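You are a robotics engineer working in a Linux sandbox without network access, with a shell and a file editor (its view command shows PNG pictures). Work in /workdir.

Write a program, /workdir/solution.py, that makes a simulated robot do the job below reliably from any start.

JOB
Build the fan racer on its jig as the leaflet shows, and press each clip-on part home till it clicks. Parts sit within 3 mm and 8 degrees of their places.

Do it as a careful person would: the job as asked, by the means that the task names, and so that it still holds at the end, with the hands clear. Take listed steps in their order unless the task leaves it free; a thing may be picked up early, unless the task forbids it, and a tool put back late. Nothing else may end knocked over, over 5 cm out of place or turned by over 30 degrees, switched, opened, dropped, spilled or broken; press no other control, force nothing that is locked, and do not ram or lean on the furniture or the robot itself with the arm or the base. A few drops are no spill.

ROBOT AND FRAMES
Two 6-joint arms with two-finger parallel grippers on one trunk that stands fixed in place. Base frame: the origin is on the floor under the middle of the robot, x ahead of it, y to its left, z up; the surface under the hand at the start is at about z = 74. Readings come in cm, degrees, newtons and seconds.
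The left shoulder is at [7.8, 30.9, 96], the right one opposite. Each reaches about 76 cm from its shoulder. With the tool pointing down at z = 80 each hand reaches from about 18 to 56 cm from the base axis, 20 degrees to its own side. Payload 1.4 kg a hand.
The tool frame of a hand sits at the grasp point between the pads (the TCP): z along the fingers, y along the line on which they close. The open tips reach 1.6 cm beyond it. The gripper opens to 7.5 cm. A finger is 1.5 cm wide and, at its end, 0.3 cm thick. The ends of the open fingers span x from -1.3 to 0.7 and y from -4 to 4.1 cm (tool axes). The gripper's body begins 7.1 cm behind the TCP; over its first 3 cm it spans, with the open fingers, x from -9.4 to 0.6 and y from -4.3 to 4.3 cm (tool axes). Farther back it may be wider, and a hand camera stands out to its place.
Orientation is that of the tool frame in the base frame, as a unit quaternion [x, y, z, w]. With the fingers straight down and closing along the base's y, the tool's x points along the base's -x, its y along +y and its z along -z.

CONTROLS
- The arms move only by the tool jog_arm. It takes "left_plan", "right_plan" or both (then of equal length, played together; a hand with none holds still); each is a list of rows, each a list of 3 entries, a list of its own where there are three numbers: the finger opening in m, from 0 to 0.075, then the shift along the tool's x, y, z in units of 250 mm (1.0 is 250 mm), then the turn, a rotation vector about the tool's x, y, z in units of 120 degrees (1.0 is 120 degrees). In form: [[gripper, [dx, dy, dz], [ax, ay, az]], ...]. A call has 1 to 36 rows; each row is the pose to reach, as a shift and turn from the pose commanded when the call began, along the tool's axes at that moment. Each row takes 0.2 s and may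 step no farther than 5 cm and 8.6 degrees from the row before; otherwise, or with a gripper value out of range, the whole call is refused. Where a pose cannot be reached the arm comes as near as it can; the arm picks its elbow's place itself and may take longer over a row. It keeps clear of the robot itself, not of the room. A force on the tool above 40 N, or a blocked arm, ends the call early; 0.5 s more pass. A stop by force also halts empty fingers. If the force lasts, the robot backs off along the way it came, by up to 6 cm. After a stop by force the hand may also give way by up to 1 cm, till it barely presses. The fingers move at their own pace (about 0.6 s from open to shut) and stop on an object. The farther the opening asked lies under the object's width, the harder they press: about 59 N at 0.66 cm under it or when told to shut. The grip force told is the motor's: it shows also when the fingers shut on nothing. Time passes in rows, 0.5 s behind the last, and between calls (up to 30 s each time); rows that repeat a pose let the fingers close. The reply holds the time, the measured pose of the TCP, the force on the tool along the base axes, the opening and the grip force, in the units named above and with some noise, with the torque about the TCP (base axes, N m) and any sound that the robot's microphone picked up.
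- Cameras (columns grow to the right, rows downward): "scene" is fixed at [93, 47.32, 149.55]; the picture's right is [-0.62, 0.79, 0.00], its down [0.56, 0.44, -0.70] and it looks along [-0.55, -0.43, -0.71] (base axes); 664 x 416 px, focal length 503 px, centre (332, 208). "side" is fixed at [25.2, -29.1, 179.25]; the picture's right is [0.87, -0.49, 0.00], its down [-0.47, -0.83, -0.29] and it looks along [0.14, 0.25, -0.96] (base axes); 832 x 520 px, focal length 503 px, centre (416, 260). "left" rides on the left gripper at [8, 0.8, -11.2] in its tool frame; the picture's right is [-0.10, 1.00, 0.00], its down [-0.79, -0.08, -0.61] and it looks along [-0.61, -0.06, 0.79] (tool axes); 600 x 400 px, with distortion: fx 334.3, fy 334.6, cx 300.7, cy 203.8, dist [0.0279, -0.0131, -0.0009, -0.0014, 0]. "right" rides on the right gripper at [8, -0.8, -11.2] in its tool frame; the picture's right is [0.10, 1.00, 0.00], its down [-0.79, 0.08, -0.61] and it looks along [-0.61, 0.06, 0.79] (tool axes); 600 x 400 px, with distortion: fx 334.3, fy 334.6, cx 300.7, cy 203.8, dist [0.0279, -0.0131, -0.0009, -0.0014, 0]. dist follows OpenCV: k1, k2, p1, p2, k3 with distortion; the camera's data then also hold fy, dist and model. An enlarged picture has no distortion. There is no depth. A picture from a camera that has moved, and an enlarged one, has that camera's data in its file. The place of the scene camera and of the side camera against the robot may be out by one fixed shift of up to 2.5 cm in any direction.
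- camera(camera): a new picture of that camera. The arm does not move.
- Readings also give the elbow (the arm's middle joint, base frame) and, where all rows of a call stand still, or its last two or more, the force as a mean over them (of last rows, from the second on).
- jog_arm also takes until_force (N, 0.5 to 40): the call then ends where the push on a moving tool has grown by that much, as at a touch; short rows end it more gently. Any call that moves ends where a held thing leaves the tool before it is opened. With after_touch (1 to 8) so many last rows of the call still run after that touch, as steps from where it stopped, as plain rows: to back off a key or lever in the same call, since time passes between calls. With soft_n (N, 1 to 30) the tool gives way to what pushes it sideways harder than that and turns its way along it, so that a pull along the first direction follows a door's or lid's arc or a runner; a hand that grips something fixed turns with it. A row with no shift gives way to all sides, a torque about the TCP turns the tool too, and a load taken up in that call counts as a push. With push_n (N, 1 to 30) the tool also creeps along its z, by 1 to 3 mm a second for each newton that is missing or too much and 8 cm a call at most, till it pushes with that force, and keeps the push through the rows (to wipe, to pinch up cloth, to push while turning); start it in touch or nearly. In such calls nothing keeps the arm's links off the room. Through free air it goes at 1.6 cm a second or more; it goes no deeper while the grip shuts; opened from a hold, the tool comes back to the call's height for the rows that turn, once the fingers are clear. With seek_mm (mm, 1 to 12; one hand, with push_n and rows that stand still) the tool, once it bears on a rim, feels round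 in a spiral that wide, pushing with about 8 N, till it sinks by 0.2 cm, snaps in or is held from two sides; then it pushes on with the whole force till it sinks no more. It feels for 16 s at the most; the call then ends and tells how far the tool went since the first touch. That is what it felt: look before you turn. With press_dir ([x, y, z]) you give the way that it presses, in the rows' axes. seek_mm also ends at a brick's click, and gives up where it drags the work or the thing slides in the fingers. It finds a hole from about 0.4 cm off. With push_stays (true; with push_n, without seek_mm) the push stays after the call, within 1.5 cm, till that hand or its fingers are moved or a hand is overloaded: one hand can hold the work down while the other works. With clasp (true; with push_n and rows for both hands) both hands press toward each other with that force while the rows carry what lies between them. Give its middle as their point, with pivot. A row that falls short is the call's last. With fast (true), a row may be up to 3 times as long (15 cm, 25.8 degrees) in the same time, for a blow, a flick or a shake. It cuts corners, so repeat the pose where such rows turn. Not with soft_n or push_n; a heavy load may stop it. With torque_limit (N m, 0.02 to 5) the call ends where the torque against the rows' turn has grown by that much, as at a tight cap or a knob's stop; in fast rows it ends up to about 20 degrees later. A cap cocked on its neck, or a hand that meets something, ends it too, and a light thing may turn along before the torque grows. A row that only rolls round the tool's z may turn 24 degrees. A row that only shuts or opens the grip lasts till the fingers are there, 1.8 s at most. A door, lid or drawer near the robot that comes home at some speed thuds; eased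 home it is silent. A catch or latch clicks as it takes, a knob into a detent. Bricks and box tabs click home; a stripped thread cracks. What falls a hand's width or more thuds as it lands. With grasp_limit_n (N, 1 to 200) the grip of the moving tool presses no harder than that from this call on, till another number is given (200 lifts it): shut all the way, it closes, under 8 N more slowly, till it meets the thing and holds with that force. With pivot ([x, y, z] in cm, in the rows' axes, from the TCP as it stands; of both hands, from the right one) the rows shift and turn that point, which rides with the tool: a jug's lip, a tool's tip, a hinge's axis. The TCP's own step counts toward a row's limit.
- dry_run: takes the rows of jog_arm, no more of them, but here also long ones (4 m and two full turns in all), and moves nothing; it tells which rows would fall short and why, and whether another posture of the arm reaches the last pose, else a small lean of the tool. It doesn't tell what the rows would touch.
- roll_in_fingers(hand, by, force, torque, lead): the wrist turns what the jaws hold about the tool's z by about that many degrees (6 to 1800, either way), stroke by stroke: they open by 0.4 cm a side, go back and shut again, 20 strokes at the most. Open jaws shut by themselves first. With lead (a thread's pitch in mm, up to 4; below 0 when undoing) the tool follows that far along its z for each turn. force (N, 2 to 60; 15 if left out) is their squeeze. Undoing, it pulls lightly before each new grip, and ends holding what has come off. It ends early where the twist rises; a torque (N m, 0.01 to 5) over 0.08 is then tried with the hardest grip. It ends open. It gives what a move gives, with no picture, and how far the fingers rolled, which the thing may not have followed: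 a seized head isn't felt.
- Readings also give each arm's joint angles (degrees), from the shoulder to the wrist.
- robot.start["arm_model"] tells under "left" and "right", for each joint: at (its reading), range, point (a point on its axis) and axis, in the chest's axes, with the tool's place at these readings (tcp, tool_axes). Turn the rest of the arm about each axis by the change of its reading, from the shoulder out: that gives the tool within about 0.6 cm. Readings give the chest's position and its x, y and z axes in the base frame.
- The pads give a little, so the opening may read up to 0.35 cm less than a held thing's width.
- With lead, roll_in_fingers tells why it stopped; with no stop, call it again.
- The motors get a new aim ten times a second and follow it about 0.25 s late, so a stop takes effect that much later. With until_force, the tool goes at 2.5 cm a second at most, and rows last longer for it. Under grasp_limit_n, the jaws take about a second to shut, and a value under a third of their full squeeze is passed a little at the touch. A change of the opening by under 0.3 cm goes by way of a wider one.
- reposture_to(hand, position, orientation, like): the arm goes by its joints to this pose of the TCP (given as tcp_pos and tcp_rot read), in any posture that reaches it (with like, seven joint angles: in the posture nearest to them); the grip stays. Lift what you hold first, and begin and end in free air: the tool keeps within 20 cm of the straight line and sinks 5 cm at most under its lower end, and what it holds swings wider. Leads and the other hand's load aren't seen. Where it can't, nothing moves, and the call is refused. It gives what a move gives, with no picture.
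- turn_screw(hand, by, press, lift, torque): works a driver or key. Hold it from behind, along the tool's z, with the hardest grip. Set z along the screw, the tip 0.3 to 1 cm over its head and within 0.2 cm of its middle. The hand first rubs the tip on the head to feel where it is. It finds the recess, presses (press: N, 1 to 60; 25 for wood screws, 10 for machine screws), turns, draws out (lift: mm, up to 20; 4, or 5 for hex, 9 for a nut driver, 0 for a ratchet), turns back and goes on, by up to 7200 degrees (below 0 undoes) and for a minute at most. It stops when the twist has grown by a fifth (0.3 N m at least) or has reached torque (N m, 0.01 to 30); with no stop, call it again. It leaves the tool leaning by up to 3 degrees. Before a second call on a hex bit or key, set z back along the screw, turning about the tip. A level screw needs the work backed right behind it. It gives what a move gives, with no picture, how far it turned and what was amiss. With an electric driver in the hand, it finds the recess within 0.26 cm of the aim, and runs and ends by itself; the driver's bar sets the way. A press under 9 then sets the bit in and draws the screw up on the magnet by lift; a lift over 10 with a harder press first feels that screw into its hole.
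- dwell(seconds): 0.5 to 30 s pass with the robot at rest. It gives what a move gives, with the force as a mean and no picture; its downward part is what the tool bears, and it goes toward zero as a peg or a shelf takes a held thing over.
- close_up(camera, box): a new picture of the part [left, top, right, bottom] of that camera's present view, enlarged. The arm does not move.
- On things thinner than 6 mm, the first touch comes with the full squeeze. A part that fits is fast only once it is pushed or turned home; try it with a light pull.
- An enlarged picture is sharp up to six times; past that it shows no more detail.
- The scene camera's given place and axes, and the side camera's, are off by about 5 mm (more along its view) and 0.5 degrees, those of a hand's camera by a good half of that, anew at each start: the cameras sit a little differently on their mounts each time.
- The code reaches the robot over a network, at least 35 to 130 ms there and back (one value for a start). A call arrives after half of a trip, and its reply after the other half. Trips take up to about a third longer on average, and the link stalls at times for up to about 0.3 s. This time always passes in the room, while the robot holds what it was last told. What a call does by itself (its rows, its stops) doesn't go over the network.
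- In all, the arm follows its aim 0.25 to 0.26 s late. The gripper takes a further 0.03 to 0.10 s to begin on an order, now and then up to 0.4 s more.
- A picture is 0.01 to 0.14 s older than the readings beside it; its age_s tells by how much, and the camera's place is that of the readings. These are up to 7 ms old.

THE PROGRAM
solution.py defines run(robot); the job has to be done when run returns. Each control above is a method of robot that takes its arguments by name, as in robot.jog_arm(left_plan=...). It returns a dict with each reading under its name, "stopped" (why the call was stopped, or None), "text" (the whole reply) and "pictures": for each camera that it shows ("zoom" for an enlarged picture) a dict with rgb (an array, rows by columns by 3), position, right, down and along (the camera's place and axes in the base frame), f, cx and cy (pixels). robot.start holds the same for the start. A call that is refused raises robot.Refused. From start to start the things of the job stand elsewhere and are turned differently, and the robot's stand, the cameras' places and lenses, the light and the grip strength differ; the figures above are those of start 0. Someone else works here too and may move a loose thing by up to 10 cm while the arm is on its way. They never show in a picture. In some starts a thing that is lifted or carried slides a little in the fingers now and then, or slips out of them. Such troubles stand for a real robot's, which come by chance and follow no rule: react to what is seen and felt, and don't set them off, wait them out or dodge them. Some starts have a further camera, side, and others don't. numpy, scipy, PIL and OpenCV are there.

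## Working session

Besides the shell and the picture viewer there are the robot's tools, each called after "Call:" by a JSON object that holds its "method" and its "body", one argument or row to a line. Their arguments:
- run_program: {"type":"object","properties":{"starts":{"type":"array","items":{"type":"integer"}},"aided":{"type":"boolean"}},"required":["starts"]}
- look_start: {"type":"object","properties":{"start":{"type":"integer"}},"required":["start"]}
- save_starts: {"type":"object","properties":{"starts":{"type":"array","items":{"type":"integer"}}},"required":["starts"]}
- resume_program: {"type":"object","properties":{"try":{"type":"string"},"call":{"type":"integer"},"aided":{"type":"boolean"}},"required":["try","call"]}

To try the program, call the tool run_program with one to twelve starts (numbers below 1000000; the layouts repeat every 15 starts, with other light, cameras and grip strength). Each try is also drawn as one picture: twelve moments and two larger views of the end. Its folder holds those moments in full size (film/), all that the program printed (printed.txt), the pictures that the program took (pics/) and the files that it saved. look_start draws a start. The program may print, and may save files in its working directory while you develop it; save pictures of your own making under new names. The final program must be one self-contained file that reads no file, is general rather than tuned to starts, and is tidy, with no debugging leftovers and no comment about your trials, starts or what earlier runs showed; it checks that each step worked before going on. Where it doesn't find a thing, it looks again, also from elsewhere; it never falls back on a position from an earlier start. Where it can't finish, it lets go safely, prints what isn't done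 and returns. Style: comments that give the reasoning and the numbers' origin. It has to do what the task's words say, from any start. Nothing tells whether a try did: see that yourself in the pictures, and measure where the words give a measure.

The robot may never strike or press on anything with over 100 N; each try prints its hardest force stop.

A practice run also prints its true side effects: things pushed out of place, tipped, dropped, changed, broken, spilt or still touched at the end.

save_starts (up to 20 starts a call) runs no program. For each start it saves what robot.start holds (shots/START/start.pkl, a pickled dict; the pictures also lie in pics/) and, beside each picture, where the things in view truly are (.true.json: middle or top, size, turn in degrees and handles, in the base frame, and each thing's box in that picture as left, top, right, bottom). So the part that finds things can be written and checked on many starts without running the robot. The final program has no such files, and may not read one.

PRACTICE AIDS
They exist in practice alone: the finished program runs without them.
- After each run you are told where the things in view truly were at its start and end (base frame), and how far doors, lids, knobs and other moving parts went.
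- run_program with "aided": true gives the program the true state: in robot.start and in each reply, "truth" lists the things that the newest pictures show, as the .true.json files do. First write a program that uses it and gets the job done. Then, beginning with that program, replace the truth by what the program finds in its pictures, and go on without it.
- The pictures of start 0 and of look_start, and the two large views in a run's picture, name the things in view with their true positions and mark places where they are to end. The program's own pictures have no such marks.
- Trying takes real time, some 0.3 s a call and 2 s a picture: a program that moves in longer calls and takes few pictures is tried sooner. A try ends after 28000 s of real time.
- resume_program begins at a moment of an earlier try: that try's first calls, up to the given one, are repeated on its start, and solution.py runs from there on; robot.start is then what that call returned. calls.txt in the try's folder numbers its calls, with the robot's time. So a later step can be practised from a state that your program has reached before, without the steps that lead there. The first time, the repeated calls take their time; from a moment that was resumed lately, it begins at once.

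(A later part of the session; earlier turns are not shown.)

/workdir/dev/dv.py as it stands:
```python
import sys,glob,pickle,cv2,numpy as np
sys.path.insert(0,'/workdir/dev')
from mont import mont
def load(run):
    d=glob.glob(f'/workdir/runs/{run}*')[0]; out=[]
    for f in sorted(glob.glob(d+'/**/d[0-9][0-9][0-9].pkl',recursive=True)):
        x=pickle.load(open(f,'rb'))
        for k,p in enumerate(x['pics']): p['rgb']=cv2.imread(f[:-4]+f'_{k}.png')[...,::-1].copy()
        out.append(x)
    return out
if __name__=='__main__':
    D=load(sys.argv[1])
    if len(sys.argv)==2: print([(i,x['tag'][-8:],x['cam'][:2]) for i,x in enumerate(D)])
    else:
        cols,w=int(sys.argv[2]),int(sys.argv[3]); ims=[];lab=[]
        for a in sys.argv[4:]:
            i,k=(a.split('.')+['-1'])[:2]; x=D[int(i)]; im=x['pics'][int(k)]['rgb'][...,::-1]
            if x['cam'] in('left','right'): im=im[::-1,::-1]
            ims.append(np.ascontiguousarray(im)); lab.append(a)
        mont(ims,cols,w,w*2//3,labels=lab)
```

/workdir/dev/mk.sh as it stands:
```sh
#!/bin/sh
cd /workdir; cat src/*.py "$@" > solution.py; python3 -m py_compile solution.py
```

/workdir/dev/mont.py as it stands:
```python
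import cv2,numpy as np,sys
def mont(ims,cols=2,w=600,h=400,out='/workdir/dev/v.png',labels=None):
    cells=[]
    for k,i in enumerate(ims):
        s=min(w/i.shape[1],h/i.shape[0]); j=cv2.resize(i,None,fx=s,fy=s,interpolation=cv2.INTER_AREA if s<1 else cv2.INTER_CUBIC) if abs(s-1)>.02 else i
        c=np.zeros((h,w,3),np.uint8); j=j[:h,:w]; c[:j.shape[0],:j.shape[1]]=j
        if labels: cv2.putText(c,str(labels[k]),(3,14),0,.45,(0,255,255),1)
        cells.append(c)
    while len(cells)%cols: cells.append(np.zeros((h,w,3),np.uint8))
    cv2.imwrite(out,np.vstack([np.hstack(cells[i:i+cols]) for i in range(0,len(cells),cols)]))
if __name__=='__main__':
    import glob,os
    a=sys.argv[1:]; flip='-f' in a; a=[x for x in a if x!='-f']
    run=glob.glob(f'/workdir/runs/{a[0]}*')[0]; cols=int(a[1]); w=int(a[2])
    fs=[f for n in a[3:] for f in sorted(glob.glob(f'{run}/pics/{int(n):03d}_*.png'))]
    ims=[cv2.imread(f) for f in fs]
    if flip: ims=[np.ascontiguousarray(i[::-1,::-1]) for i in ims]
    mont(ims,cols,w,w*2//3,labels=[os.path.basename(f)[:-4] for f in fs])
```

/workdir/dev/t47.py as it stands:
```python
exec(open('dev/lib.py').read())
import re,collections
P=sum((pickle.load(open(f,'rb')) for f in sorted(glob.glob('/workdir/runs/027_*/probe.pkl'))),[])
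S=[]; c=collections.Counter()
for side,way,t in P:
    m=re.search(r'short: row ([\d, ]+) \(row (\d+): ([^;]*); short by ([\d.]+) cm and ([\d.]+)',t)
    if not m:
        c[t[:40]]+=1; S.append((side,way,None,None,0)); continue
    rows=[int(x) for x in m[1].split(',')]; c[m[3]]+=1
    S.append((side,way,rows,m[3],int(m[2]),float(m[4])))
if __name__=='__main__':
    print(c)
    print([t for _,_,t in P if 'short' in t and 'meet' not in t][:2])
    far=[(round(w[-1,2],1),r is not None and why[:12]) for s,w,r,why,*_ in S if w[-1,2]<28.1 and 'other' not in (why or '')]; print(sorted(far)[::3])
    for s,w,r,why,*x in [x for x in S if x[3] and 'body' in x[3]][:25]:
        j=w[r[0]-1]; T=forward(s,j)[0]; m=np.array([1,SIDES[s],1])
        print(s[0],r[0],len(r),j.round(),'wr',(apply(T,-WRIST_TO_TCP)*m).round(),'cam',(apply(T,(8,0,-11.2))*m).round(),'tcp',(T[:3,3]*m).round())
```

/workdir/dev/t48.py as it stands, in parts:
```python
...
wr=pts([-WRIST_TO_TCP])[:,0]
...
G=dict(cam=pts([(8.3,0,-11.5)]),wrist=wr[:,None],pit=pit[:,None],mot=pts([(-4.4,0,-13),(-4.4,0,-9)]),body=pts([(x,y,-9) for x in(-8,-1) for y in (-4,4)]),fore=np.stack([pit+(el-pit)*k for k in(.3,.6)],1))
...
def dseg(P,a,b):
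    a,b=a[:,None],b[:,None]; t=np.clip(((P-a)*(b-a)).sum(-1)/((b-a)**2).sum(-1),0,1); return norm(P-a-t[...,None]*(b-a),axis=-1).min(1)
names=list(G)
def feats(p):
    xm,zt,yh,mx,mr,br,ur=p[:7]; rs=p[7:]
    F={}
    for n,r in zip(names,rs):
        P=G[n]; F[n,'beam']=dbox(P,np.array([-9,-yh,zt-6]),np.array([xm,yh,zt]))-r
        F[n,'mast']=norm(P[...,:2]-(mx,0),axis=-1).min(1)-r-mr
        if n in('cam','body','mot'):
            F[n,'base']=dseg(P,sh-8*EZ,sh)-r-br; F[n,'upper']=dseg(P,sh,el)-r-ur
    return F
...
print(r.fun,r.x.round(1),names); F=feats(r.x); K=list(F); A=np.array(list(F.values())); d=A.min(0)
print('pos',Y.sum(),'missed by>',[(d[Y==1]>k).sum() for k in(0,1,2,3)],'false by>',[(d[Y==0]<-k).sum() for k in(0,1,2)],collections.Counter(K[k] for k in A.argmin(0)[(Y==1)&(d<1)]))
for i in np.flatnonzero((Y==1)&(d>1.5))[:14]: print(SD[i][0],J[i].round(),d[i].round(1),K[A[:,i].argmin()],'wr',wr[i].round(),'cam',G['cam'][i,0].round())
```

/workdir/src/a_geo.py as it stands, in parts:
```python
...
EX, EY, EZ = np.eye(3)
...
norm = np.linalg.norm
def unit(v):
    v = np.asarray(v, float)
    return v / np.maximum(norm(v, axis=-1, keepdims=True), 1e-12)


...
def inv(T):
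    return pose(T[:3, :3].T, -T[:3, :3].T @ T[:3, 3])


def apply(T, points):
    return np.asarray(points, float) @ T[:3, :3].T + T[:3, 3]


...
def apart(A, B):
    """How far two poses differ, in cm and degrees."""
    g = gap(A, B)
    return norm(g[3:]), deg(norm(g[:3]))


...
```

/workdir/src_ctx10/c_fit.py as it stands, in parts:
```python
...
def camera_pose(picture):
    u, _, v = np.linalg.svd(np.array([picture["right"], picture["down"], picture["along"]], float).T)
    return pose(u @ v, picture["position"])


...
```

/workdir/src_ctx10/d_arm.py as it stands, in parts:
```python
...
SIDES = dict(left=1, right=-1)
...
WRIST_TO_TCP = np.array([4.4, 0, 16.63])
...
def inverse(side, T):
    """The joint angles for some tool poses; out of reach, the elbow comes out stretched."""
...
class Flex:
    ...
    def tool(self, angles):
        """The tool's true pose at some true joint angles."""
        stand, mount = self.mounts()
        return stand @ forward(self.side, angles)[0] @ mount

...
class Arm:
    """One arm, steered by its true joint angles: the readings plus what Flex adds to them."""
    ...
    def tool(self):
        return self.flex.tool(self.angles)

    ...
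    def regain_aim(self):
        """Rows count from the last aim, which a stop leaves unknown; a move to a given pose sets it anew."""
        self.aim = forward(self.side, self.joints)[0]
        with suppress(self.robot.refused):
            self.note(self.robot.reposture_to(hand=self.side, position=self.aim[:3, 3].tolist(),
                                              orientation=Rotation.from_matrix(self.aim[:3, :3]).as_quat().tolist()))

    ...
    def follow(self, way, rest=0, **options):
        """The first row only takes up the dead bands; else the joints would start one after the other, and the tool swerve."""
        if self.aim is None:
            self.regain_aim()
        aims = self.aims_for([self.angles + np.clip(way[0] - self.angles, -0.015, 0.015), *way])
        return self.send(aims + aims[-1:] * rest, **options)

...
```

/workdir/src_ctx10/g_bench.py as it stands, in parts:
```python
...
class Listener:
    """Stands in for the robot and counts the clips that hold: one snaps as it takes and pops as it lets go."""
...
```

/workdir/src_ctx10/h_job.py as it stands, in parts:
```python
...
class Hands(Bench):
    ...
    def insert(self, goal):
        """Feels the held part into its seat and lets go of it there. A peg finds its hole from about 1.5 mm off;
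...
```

View /workdir/dev/v.png

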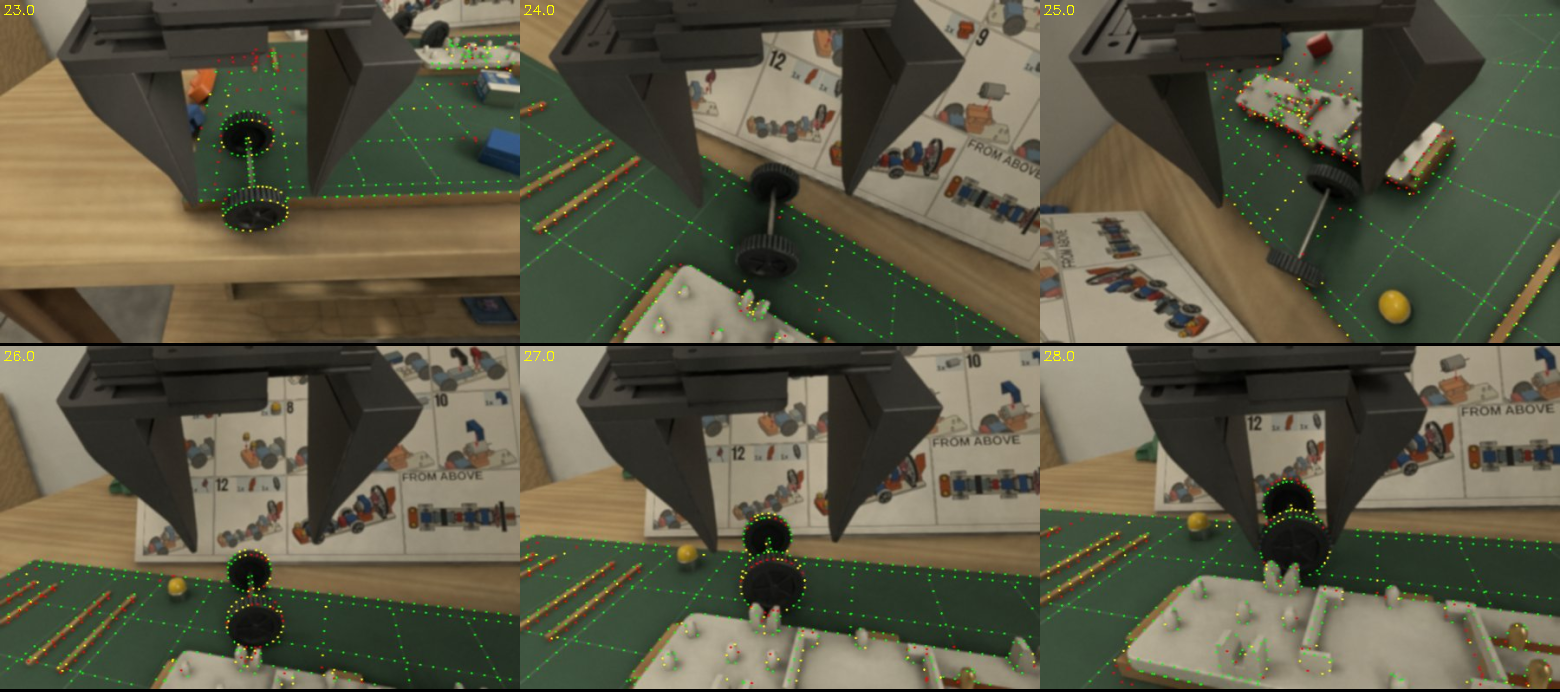

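```bash
cd /workdir && cat runs/027_start38/log.txt | head -20 | cut -c1-400; ls runs/027_start38/pics | sed -n '1,200p' | tr '\n' ' ' | cut -c1-1500; ls runs/027_start38/film
```

```text
cal right 0.33 [-0.07 -0.14  0.22] [ 0.18 -0.08 -0.15  1.11 -1.13 -2.52]
cal left 0.52 [-0.06  0.4  -0.09] [ 0.09 -1.07  1.07 -0.78 -1.9  -3.44]
survey 100: 15 views  missing []
STEP 0 wheels t=82 cpu=12
 inspect wheels 2 views sup 0.42 margin 1.00 at [-14.6  32.5   1.4] tilt 12 21
 take left cost 7.6 w 3.72/6.0 weak 2.6 tilt 12 [0.47 0.20 1] [0.46 0.33 1] SET 1 [-0.16 -0.05  0.8 ] RLX [-0.67 -0.09  1.66] GRP [-0.55 -0.08  1.72] g3.14/8 GRP [-0.55 -0.08  1.72] g3.08/20 off 0.28 TROUBLE the fingers didn't shut on the wheels as they should 23
 inspect wheels 2 views sup 0.31 margin 1.00 at [12.4 10.5  1.9] tilt 1 25
 take left cost 7.0 w 3.72/6.0 weak 2.4 tilt 31 [0.33 0.18 0] [0.34 0.21 1] SET 0 [-0.34 -0.14  0.8 ] GRP [-0.12 -0.25  0.88] g3.7/11 GRP [-0.11 -0.23  0.88] g3.64/56 off 0.23 sup 0.36 in hand 1.2,0.3,0.2° 0.04,0.38,-0.97 28
 VIS [-0.11 -0.25  0.86]
 h0.44  in [0. 0.] h0.52 h0.50 (0.21,-0.17) h0.49 (0.13,-0.21) (noslid 0.48>0.50 0.27 4) h0.48 (0.38,-0.27) (noslid 0.48>0.50 0.40 7) h0.48 (0.18,-0.23) F0:0.29,-0.11,1.80 F3:0.26,-0.39,1.84 F6:0.04,-0.98,1.72 miss 34
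  in [0. 0.] h0.56 SLID 0.34 -13.6,-0.0,0.0° 0.02,0.52,0.11 35
 h0.55 (0.34,-0.31) h0.56 (0.18,-0.09) h0.58 (0.17,-0.06) (noslid 0.54>0.55 0.22 4) h0.54 (0.10,-0.12) F0:0.10,-0.12,2.16 F3:-0.08,-0.64,2.27 F6:-0.18,-0.89,2.26 miss 39
  in [-0.1  0.1] (noslid 0.56>0.58 0.33 6) h0.56 (noslid 0.53>0.55 0.38 7) h0.53 (0.23,-0.14) h0.57 SLID 0.52 -9.9,-0.0,-0.0° -0.01,0.37,-0.05 42
 (0.18,-0.30) h0.53 SLID 0.49 -5.9,-0.0,0.1° -0.00,0.17,0.02 43
 (0.09,-0.20) h0.47 (0.03,-0.05) F0:-0.08,0.03,1.00 F3:-0.14,-0.09,0.79 F6:-0.11,-0.13,0.47 miss 44
  in [0.15 0.15] h0.51 h0.47 (0.10,-0.04) h0.50 (0.09,-0.05) h0.50 (-0.04,-0.16) h0.49 (-0.01,-0.23) F0:0.14,-0.09,1.27 F3:0.10,-0.20,1.45 F6:0.09,-0.21,1.41 miss 49
  in [-0.15 -0.15] h0.53 h0.52 SLID 0.20 -0.1,-0.0,-0.1° -0.15,-0.26,1.07 51
 (0.11,0.35) h0.53 SLID 0.22 -1.1,-0.0,0.7° -0.15,-0.28,1.24 52
 (0.12,0.32) h0.44 SLID 0.19 -1.0,-0.0,0.5° -0.20,-0.21,1.04 53
 (0.12,0.27)ABORT
000_left.json 000_left.png 000_right.json 000_right.png 000_scene.json 000_scene.png 000_side.json 000_side.png 097_zoom.json 097_zoom.png 100_zoom.json 100_zoom.png 104_zoom.json 104_zoom.png 106_zoom.json 106_zoom.png 109_zoom.json 109_zoom.png 111_zoom.json 111_zoom.png 113_zoom.json 113_zoom.png 116_zoom.json 116_zoom.png 118_zoom.json 118_zoom.png 121_zoom.json 121_zoom.png 123_zoom.json 123_zoom.png 125_zoom.json 125_zoom.png 129_zoom.json 129_zoom.png 132_zoom.json 132_zoom.png 134_zoom.json 134_zoom.png 136_zoom.json 136_zoom.png 139_zoom.json 139_zoom.png 142_zoom.json 142_zoom.png 145_zoom.json 145_zoom.png 149_zoom.json 149_zoom.png 150_zoom.json 150_zoom.png 153_zoom.json 153_zoom.png 154_zoom.json 154_zoom.png 156_zoom.json 156_zoom.png 157_zoom.json 157_zoom.png 160_zoom.json 160_zoom.png 161_zoom.json 161_zoom.png 177_zoom.json 177_zoom.png 178_zoom.json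 178_zoom.png 180_zoom.json 180_zoom.png 181_zoom.json 181_zoom.png 184_zoom.json 184_zoom.png 185_zoom.json 185_zoom.png 187_zoom.json 187_zoom.png 188_zoom.json 188_zoom.png 200_zoom.json 200_zoom.png 201_zoom.json 201_zoom.png 204_zoom.json 204_zoom.png 205_zoom.json 205_zoom.png 207_zoom.json 207_zoom.png 208_zoom.json 208_zoom.png 217_zoom.json 217_zoom.png 218_zoom.json 218_zoom.png 229_zoom.json 229_zoom.png 230_zoom.json 230_zoom.png 240_zoom.json 240_zoom.png 241_zoom.json 241_zoom.png 251_zoom.json 251_zoom.png 252_zoom.json 252_zoom.png 259_zoom.json 259_zoom.png 260_zoom.json 260_zoom.png 270_zoom.js
00_0s.png
01_22s.png
02_43s.png
03_74s.png
04_104s.png
05_133s.png
06_163s.png
07_204s.png
08_241s.png
09_300s.png
10_352s.png
11_431s.png
```

```bash
cd /workdir && cat > dev/cj.py <<'E'
exec(open('dev/lib.py').read())
# joints at the pictures of a run: cj.py RUN from to
import json
run=sys.argv[1]; lo,hi=int(sys.argv[2]),int(sys.argv[3])
j0={s:json.load(open(f'runs/{run}/pics/000_{s}.json')) for s in SIDES}
last=None
for f in sorted(glob.glob(f'runs/{run}/pics/*_zoom.json')):
    n=int(f.split('/')[-1].split('_')[0])
    if not lo<=n<=hi: continue
    d=json.load(open(f)); C=camera_pose(d)
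    if last is not None and apart(C,last)[0]<.01: continue
    last=C
    for s in SIDES:
        e=camera_pose(dict(position=(8,.8*SIDES[s],-11.2),right=unit((-.1*SIDES[s],1,0)),down=unit((-.79,-.08*SIDES[s],-.61)),along=unit((-.61,-.06*SIDES[s],.79))))
        T=C@inv(e); j=inverse(s,T)
        if T[1,3]*SIDES[s]>-8: print(n,s[0],'tcp',T[:3,3].round(1),'j',j.round(),'cam',C[:3,3].round(),'wr',apply(T,-WRIST_TO_TCP).round())
E
python3 dev/cj.py 027_start38 156 232
```

```text
156 l tcp [27.9 32.5 83.1] j [  4.  -0. 140.  30.   2.   3.] cam [18. 33. 93.] wr [ 29.  32. 100.]
160 l tcp [27.3 32.4 79. ] j [  4.   5. 147.  17.   2.   3.] cam [17. 32. 89.] wr [28. 32. 96.]
161 l tcp [27.3 32.4 79. ] j [  4.   5. 147.  17.   2.   3.] cam [17. 32. 89.] wr [28. 32. 96.]
177 l tcp [55.4 10.9 82.5] j [-15.  56.  60.  46.  -8. -43.] cam [45. 10. 92.] wr [55. 17. 99.]
180 l tcp [57.1 11.8 83. ] j [-21.  41.  91.  20. -10. 106.] cam [59. 21. 93.] wr [48. 14. 97.]
184 l tcp [53.3  8.4 85.4] j [-29.  48.  66.  45.  24. -40.] cam [41.  5. 91.] wr [ 49.   6. 102.]
187 l tcp [54.2  8.9 81.6] j [-28.  52.  68.  38.  24. -40.] cam [42.  6. 87.] wr [50.  7. 98.]
200 l tcp [54.8  9.2 78.8] j [-27.  56.  68.  35.  23. -39.] cam [43.  6. 84.] wr [51.  7. 95.]
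204 l tcp [46.   8.8 84.2] j [-31.  32.  97.  26.  16. -24.] cam [34. 10. 90.] wr [ 42.   8. 101.]
205 l tcp [46.   8.8 84.2] j [-31.  32.  97.  26.  16. -24.] cam [34. 10. 90.] wr [ 42.   8. 101.]
207 l tcp [46.1  9.  81.5] j [-31.  35.  99.  21.  16. -24.] cam [34. 10. 88.] wr [42.  8. 98.]
217 l tcp [46.3  9.  81.3] j [-31.  35.  99.  21.  15. -24.] cam [34. 10. 87.] wr [42.  8. 98.]
229 l tcp [46.2  9.  81.2] j [-31.  36.  98.  23.  15. -24.] cam [34. 10. 87.] wr [42.  8. 98.]
```

```bash
cd /workdir && python3 -c "
import cv2,sys
sys.path.insert(0,'dev'); from mont import mont
ims=[cv2.imread('runs/027_start38/film/'+f) for f in ('06_163s.png','07_204s.png','08_241s.png','09_300s.png')]
print(ims[0].shape)
mont(ims,2,800,500)"
```

```text
(400, 640, 3)
```

View /workdir/dev/v.png

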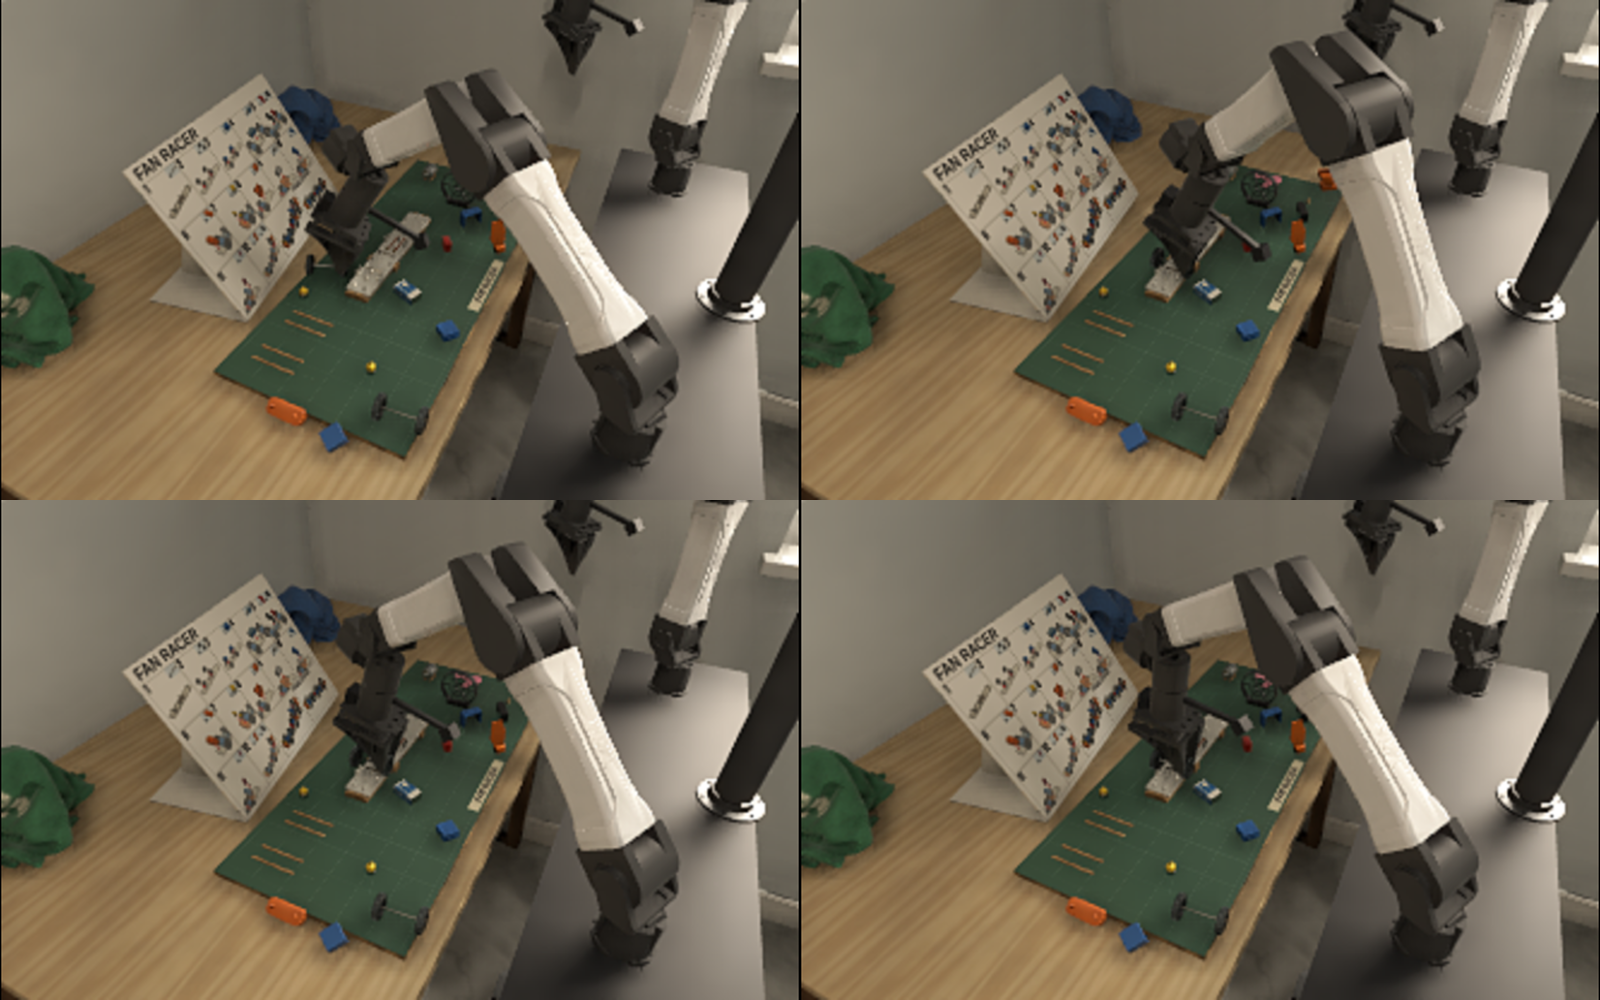

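```bash
cd /workdir && cat > dev/x11.py <<'E'

def run(robot):
    r=Listener(robot); arm=Arm(r,'left'); arm.regain_aim(); print('t',arm.reply['time'])
    def rep(tag): print(tag,arm.reply['time'],(inverse('left',arm.aim)-arm.joints).round(2),arm.tool[:3,3].round(2),repr(arm.reply['text'][:0]+'|'.join(l for l in arm.reply['text'].splitlines() if not l.startswith(('left_','right_','chest','time')))))
    J=np.array([4,-10,130,50,2,3.])
    arm.follow(np.linspace(arm.angles,J,12)[1:],rest=1); rep('up')
    for K in ([4,0,140,30,2,3],[4,5,147,17,2,3],[4,8,149,10,2,3],[4,10,152,4,2,3],[4,0,140,30,2,3],J):
        arm.follow(np.linspace(arm.angles,np.array(K,float),5)[1:],rest=1); rep(str(K))
    arm.regain_aim(); rep('regain')
    arm.follow(np.linspace(arm.angles,J+3,5)[1:],rest=1); rep('after')
    print(arm.reply.keys())
    for e in (40,30,25,20,16,12):
        K=np.array([0,45,e,60,0,0.]); arm.follow(np.linspace(arm.angles,K,12 if e==40 else 3)[1:],rest=1); rep(str(K))
    arm.follow(np.linspace(arm.angles,J,20)[1:],rest=1); rep('back')
E
dev/mk.sh dev/dbg.py dev/x11.py
```

```text
(no output)
```

Call:
{"method": "run_program", "body": {
  "starts": [0],
  "aided": true
}}

```text
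start 0: the program ran to its end; ended at 32 s after 17 calls; force stops 0; side effects: none; picture: runs/028_start0/film.png
truly, at the start (base frame, cm): racer wheel set middle [35.4, 36.5, 76.6], turned 177.0 degrees; racer wheel set middle [43.2, 37.4, 76.6], turned 122.0 degrees; racer battery middle [46.4, 15.6, 76.0], turned -143.0 degrees; racer motor middle [60.5, -30.8, 76.6], turned -180.0 degrees; axle keeper middle [39.1, 5.2, 75.9], turned -171.0 degrees; axle keeper middle [36.0, 27.9, 75.9], turned 4.0 degrees; bumper middle [63.0, 11.9, 76.2], turned 43.0 degrees; marker lamp middle [47.9, 0.7, 76.1], turned 125.0 degrees; marker lamp middle [46.2, 20.2, 76.1], turned -173.0 degrees; battery strap middle [35.7, 17.7, 76.3], turned -119.0 degrees; power jumper middle [49.7, 4.2, 76.2], turned -106.0 degrees; motor pylon middle [69.1, -25.8, 76.0], turned 158.0 degrees; motor clamp middle [49.6, -37.7, 76.1], turned 34.0 degrees; pink propeller middle [51.2, -30.0, 76.7], turned -90.0 degrees; fan guard middle [50.0, -22.0, 79.4], turned -90.0 degrees; tail fin middle [40.3, -45.3, 74.5], turned 179.0 degrees
truly, at the end (base frame, cm): racer wheel set middle [35.4, 36.5, 76.6], turned 177.0 degrees; racer wheel set middle [43.2, 37.4, 76.6], turned 122.0 degrees; racer battery middle [46.4, 15.6, 76.0], turned -143.0 degrees; racer motor middle [60.5, -30.8, 76.6], turned -180.0 degrees; axle keeper middle [39.1, 5.2, 75.9], turned -171.0 degrees; axle keeper middle [36.0, 27.9, 75.9], turned 4.0 degrees; bumper middle [63.0, 11.9, 76.2], turned 43.0 degrees; marker lamp middle [47.9, 0.7, 76.1], turned 125.0 degrees; marker lamp middle [46.2, 20.2, 76.1], turned -173.0 degrees; battery strap middle [35.7, 17.7, 76.3], turned -119.0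 degrees; power jumper middle [49.7, 4.2, 76.2], turned -106.0 degrees; motor pylon middle [69.1, -25.8, 76.0], turned 158.0 degrees; motor clamp middle [49.6, -37.7, 76.1], turned 34.0 degrees; pink propeller middle [51.2, -30.0, 76.7], turned -90.0 degrees; fan guard middle [50.0, -22.0, 79.4], turned -90.0 degrees; tail fin middle [40.3, -45.3, 74.5], turned 179.0 degrees
he tool's z of: [110.0, -110.0]"
[4, 8, 149, 10, 2, 3] 9.6 [-0.27  0.54  1.02 -1.84 -0.22  0.41] [27.38 32.27 77.54] "left joints allow a turn about the tool's z of: [110.0, -110.0]"
[4, 10, 152, 4, 2, 3] 10.8 [-0.16  2.34  3.47 -7.86  0.25 -0.19] [26.88 32.28 77.33] "left hand out of reach, approached as far as the arm can: row 3 (row 3: the arm would meet the robot's body; short by 0.7 cm and 1.0 degrees)|left joints allow a turn about the tool's z of: [110.0, -110.0]"
[4, 0, 140, 30, 2, 3] 12.7 [ 0.   -1.62  4.45 -5.87  0.1  -0.13] [28.63 32.38 84.72] "left joints allow a turn about the tool's z of: [120.0, -130.0]"
[  4. -10. 130.  50.   2.   3.] 14.5 [-0.19 -4.34  5.56 -4.59  0.57 -0.59] [28.25 32.33 91.99] "left joints allow a turn about the tool's z of: [120.0, -130.0]"
regain 15.3 [-0.08 -0.02 -0.05  0.06  0.12 -0.07] [28.25 32.32 91.96] ''
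after 17.1 [ 0.02 -0.26  0.36 -0.32  0.51  0.37] [23.76 34.15 88.77] "left joints allow a turn about the tool's z of: [120.0, -130.0]"
dict_keys(['stopped', 'text', 'time', 'left_tcp_pos', 'left_tcp_rot', 'left_wrist_force', 'left_torque', 'left_width', 'left_grasp_force', 'left_joint angles', 'left_elbow', 'right_tcp_pos', 'right_tcp_rot', 'right_wrist_force', 'right_torque', 'right_width', 'right_grasp_force', 'right_joint angles', 'right_elbow', "left joints allow a turn about the tool's z of", 'chest position', 'chest axes', 'truth', 'pictures'])
[ 0. 45. 40. 60.  0.  0.] 20.4 [-0.36  0.9  -0.74  0.91 -0.44 -0.66] [ 60.85  30.17 100.65] "left joints allow a turn about the tool's z of: [120.0, -120.0]"
[ 0. 45. 30. 60.  0.  0.] 21.8 [-0.2   0.84 -1.94  1.08 -0.22 -0.41] [ 62.67  29.94 106.04] "left joints allow a turn about the tool's z of: [120.0, -120.0]"
[ 0. 45. 25. 60.  0.  0.] 23.2 [ 0.25 -0.29 -0.87  0.41  0.23 -0.23] [ 63.42  30.05 108.62] "left joints allow a turn about the tool's z of: [120.0, -120.0]"
[ 0. 45. 20. 60.  0.  0.] 24.7 [ 0.06  0.54 -1.39  0.59 -0.26  0.34] [ 63.29  29.96 114.41] "left joints allow a turn about the tool's z of: [120.0, -120.0]"
[ 0. 45. 16. 60.  0.  0.] 26.1 [ 0.04  2.05 -3.96  1.34  0.33  0.05] [ 63.37  30.03 114.95] "left joints allow a turn about the tool's z of: [120.0, -120.0]"
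[ 0. 45. 12. 60.  0.  0.] 27.5 [ 0.05 -2.91  2.31 -2.75 -0.05 -0.  ] [ 63.73  29.9  115.43] "left joints allow a turn about the tool's z of: [120.0, -120.0]"
back 32.4 [-0.16 -0.75  0.58 -0.19  0.5  -0.26] [27.44 32.49 90.61] "left joints allow a turn about the tool's z of: [120.0, -130.0]"
```

```bash
cd /workdir && nproc; grep -h "END cpu" runs/026_*/log.txt; cat > dev/t49.py <<'E'
__name__='x'; src=open('dev/t48.py').read(); exec(src[:src.index('def feats')])
hand=np.concatenate([G['cam'],G['body'],G['wrist']],1)
def d(p):
    xm,zt,r,rf,ru,rb=p
    box=lambda P: norm(np.maximum(np.stack([P[...,0]-xm,np.abs(P[...,1])-46,P[...,2]-zt],-1),0),axis=-1).min(1)
    return np.array([box(hand)-r,box(G['fore'])-rf,dseg(hand[:,:5],sh,el)-ru,dseg(hand[:,:5],sh-8*EZ,sh)-rb])
def loss(p):
    m=d(p).min(0); return (np.minimum(np.maximum((2*Y-1)*m+.3,0),3)*(1+Y)).mean()
r=differential_evolution(loss,[(12,16),(86,91),(2,7),(2,14),(4,12),(4,12)],seed=0,maxiter=80,popsize=10,tol=0)
for p in (r.x,(14,89,4.5,9,9,9),(14,89,5,9,9.5,9.5),(14,89,5,0,9.5,9.5),(14,89,5,9,0,10)):
    A=d(p); m=A.min(0); print(np.round(p,1),'pos',Y.sum(),'missed by>',[(m[Y==1]>k).sum() for k in(0,1,2,3)],'neg',(Y==0).sum(),'false by>',[(m[Y==0]<-k).sum() for k in(0,1,2,3)],np.bincount(A.argmin(0)[(Y==1)&(m<1)]))
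A=d((14,89,5,9,9.5,9.5)); m=A.min(0)
for i in np.flatnonzero((Y==1)&(m>0))[:14]: print(SD[i][0],J[i].round(),A[:,i].round(1),'wr',wr[i].round(),'cam',G['cam'][i,0].round())
print('fore'); 
for i in np.flatnonzero((Y==1)&(A.argmin(0)==1))[:14]: print(SD[i][0],J[i].round(),A[:,i].round(1),'wr',wr[i].round(),'cam',G['cam'][i,0].round())
E
python3 dev/t49.py
```

```text
2
END cpu 330.11855631
END cpu 317.019817615
END cpu 228.524366756
END cpu 304.204817667
END cpu 242.562545168
END cpu 228.565302801
END cpu 248.648033588
[16.  87.7  2.  10.5  8.4  7.4] pos 296 missed by> [np.int64(45), np.int64(1), np.int64(0), np.int64(0)] neg 1318 false by> [np.int64(117), np.int64(43), np.int64(0), np.int64(0)] [280   9   6]
[14.  89.   4.5  9.   9.   9. ] pos 296 missed by> [np.int64(9), np.int64(0), np.int64(0), np.int64(0)] neg 1318 false by> [np.int64(291), np.int64(168), np.int64(86), np.int64(44)] [284   4   0   8]
[14.  89.   5.   9.   9.5  9.5] pos 296 missed by> [np.int64(2), np.int64(0), np.int64(0), np.int64(0)] neg 1318 false by> [np.int64(363), np.int64(224), np.int64(120), np.int64(63)] [286   2   0   8]
[14.  89.   5.   0.   9.5  9.5] pos 296 missed by> [np.int64(3), np.int64(0), np.int64(0), np.int64(0)] neg 1318 false by> [np.int64(363), np.int64(224), np.int64(120), np.int64(63)] [288   0   0   8]
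[14 89  5  9  0 10] pos 296 missed by> [np.int64(2), np.int64(0), np.int64(0), np.int64(0)] neg 1318 false by> [np.int64(365), np.int64(227), np.int64(120), np.int64(63)] [286   2   0   8]
l [-71.  58.  90.  46.  53.  72.] [ 0.4  0.6 15.7 26.6] wr [19. -8. 85.] cam [29. -2. 92.]
l [-71.  58.  90.  46.  53.  72.] [ 0.4  0.6 15.7 26.6] wr [19. -8. 85.] cam [29. -2. 92.]
fore
r [  73.   56.   98.  -17.  -34. -105.] [ 0.  -0.7 23.3 37.2] wr [19. 13. 86.] cam [32. 10. 90.]
r [  75.   58.   98.  -20.  -35. -109.] [-1.6 -2.  22.9 37.3] wr [17. 13. 85.] cam [30. 11. 89.]
```

```bash
cd /workdir && cat dev/sub.py; grep -ohE "F(6|10):[-0-9.,]+ miss" runs/02[0-7]*/log.txt | awk -F'[:, ]' '$4<0.6' | sort | head -40; cp -r src src_ctx11
```

```text
def sub(f,a,b,n=1):
    p=f'/workdir/src/{f}.py'; s=open(p).read()
    assert s.count(a)>=1,(f,a)
    assert n==0 or s.count(a)==n,(f,a,s.count(a))
    open(p,'w').write(s.replace(a,b))
def subdef(f,start,end,new):
    """replace from the line starting with start up to (not including) the text end"""
    p=f'/workdir/src/{f}.py'; s=open(p).read()
    i=s.index(start); j=s.index(end,i+len(start)) if end else len(s)
    open(p,'w').write(s[:i]+new+s[j:])
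F10:-0.11,0.18,-1.20 miss
F6:-0.03,-0.12,0.31 miss
F6:-0.06,-0.23,0.37 miss
F6:-0.07,-0.10,0.40 miss
F6:-0.07,-0.13,0.55 miss
F6:-0.08,-0.05,0.52 miss
F6:-0.08,-0.11,0.47 miss
F6:-0.08,-0.19,0.30 miss
F6:-0.10,-0.08,0.45 miss
F6:-0.10,-0.20,0.51 miss
F6:-0.11,-0.13,0.47 miss
F6:-0.11,-0.24,0.56 miss
F6:-0.11,0.23,0.54 miss
F6:-0.13,-0.13,0.45 miss
F6:-0.13,0.07,0.57 miss
F6:-0.16,-0.10,-0.93 miss
F6:-0.21,0.30,-1.10 miss
F6:-0.22,-0.29,0.52 miss
F6:-0.23,0.24,-0.56 miss
F6:-0.36,0.01,-0.79 miss
F6:-0.59,-0.05,-0.94 miss
F6:-0.66,0.08,-0.85 miss
F6:-0.67,0.94,-1.69 miss
F6:0.00,-0.20,0.23 miss
F6:0.05,-0.00,0.50 miss
F6:0.06,-0.03,0.43 miss
F6:0.07,-0.23,0.49 miss
F6:0.08,-0.16,0.45 miss
F6:0.09,-0.05,0.56 miss
F6:0.09,-0.15,0.28 miss
F6:0.11,-0.15,0.51 miss
F6:0.11,-0.23,0.46 miss
F6:0.12,-0.06,0.59 miss
F6:0.12,-0.16,0.31 miss
F6:0.13,-0.13,0.51 miss
F6:0.13,-0.19,0.36 miss
F6:0.13,-0.28,0.56 miss
F6:0.14,-0.11,0.39 miss
F6:0.15,-0.16,0.59 miss
F6:0.16,-0.07,0.48 miss
```

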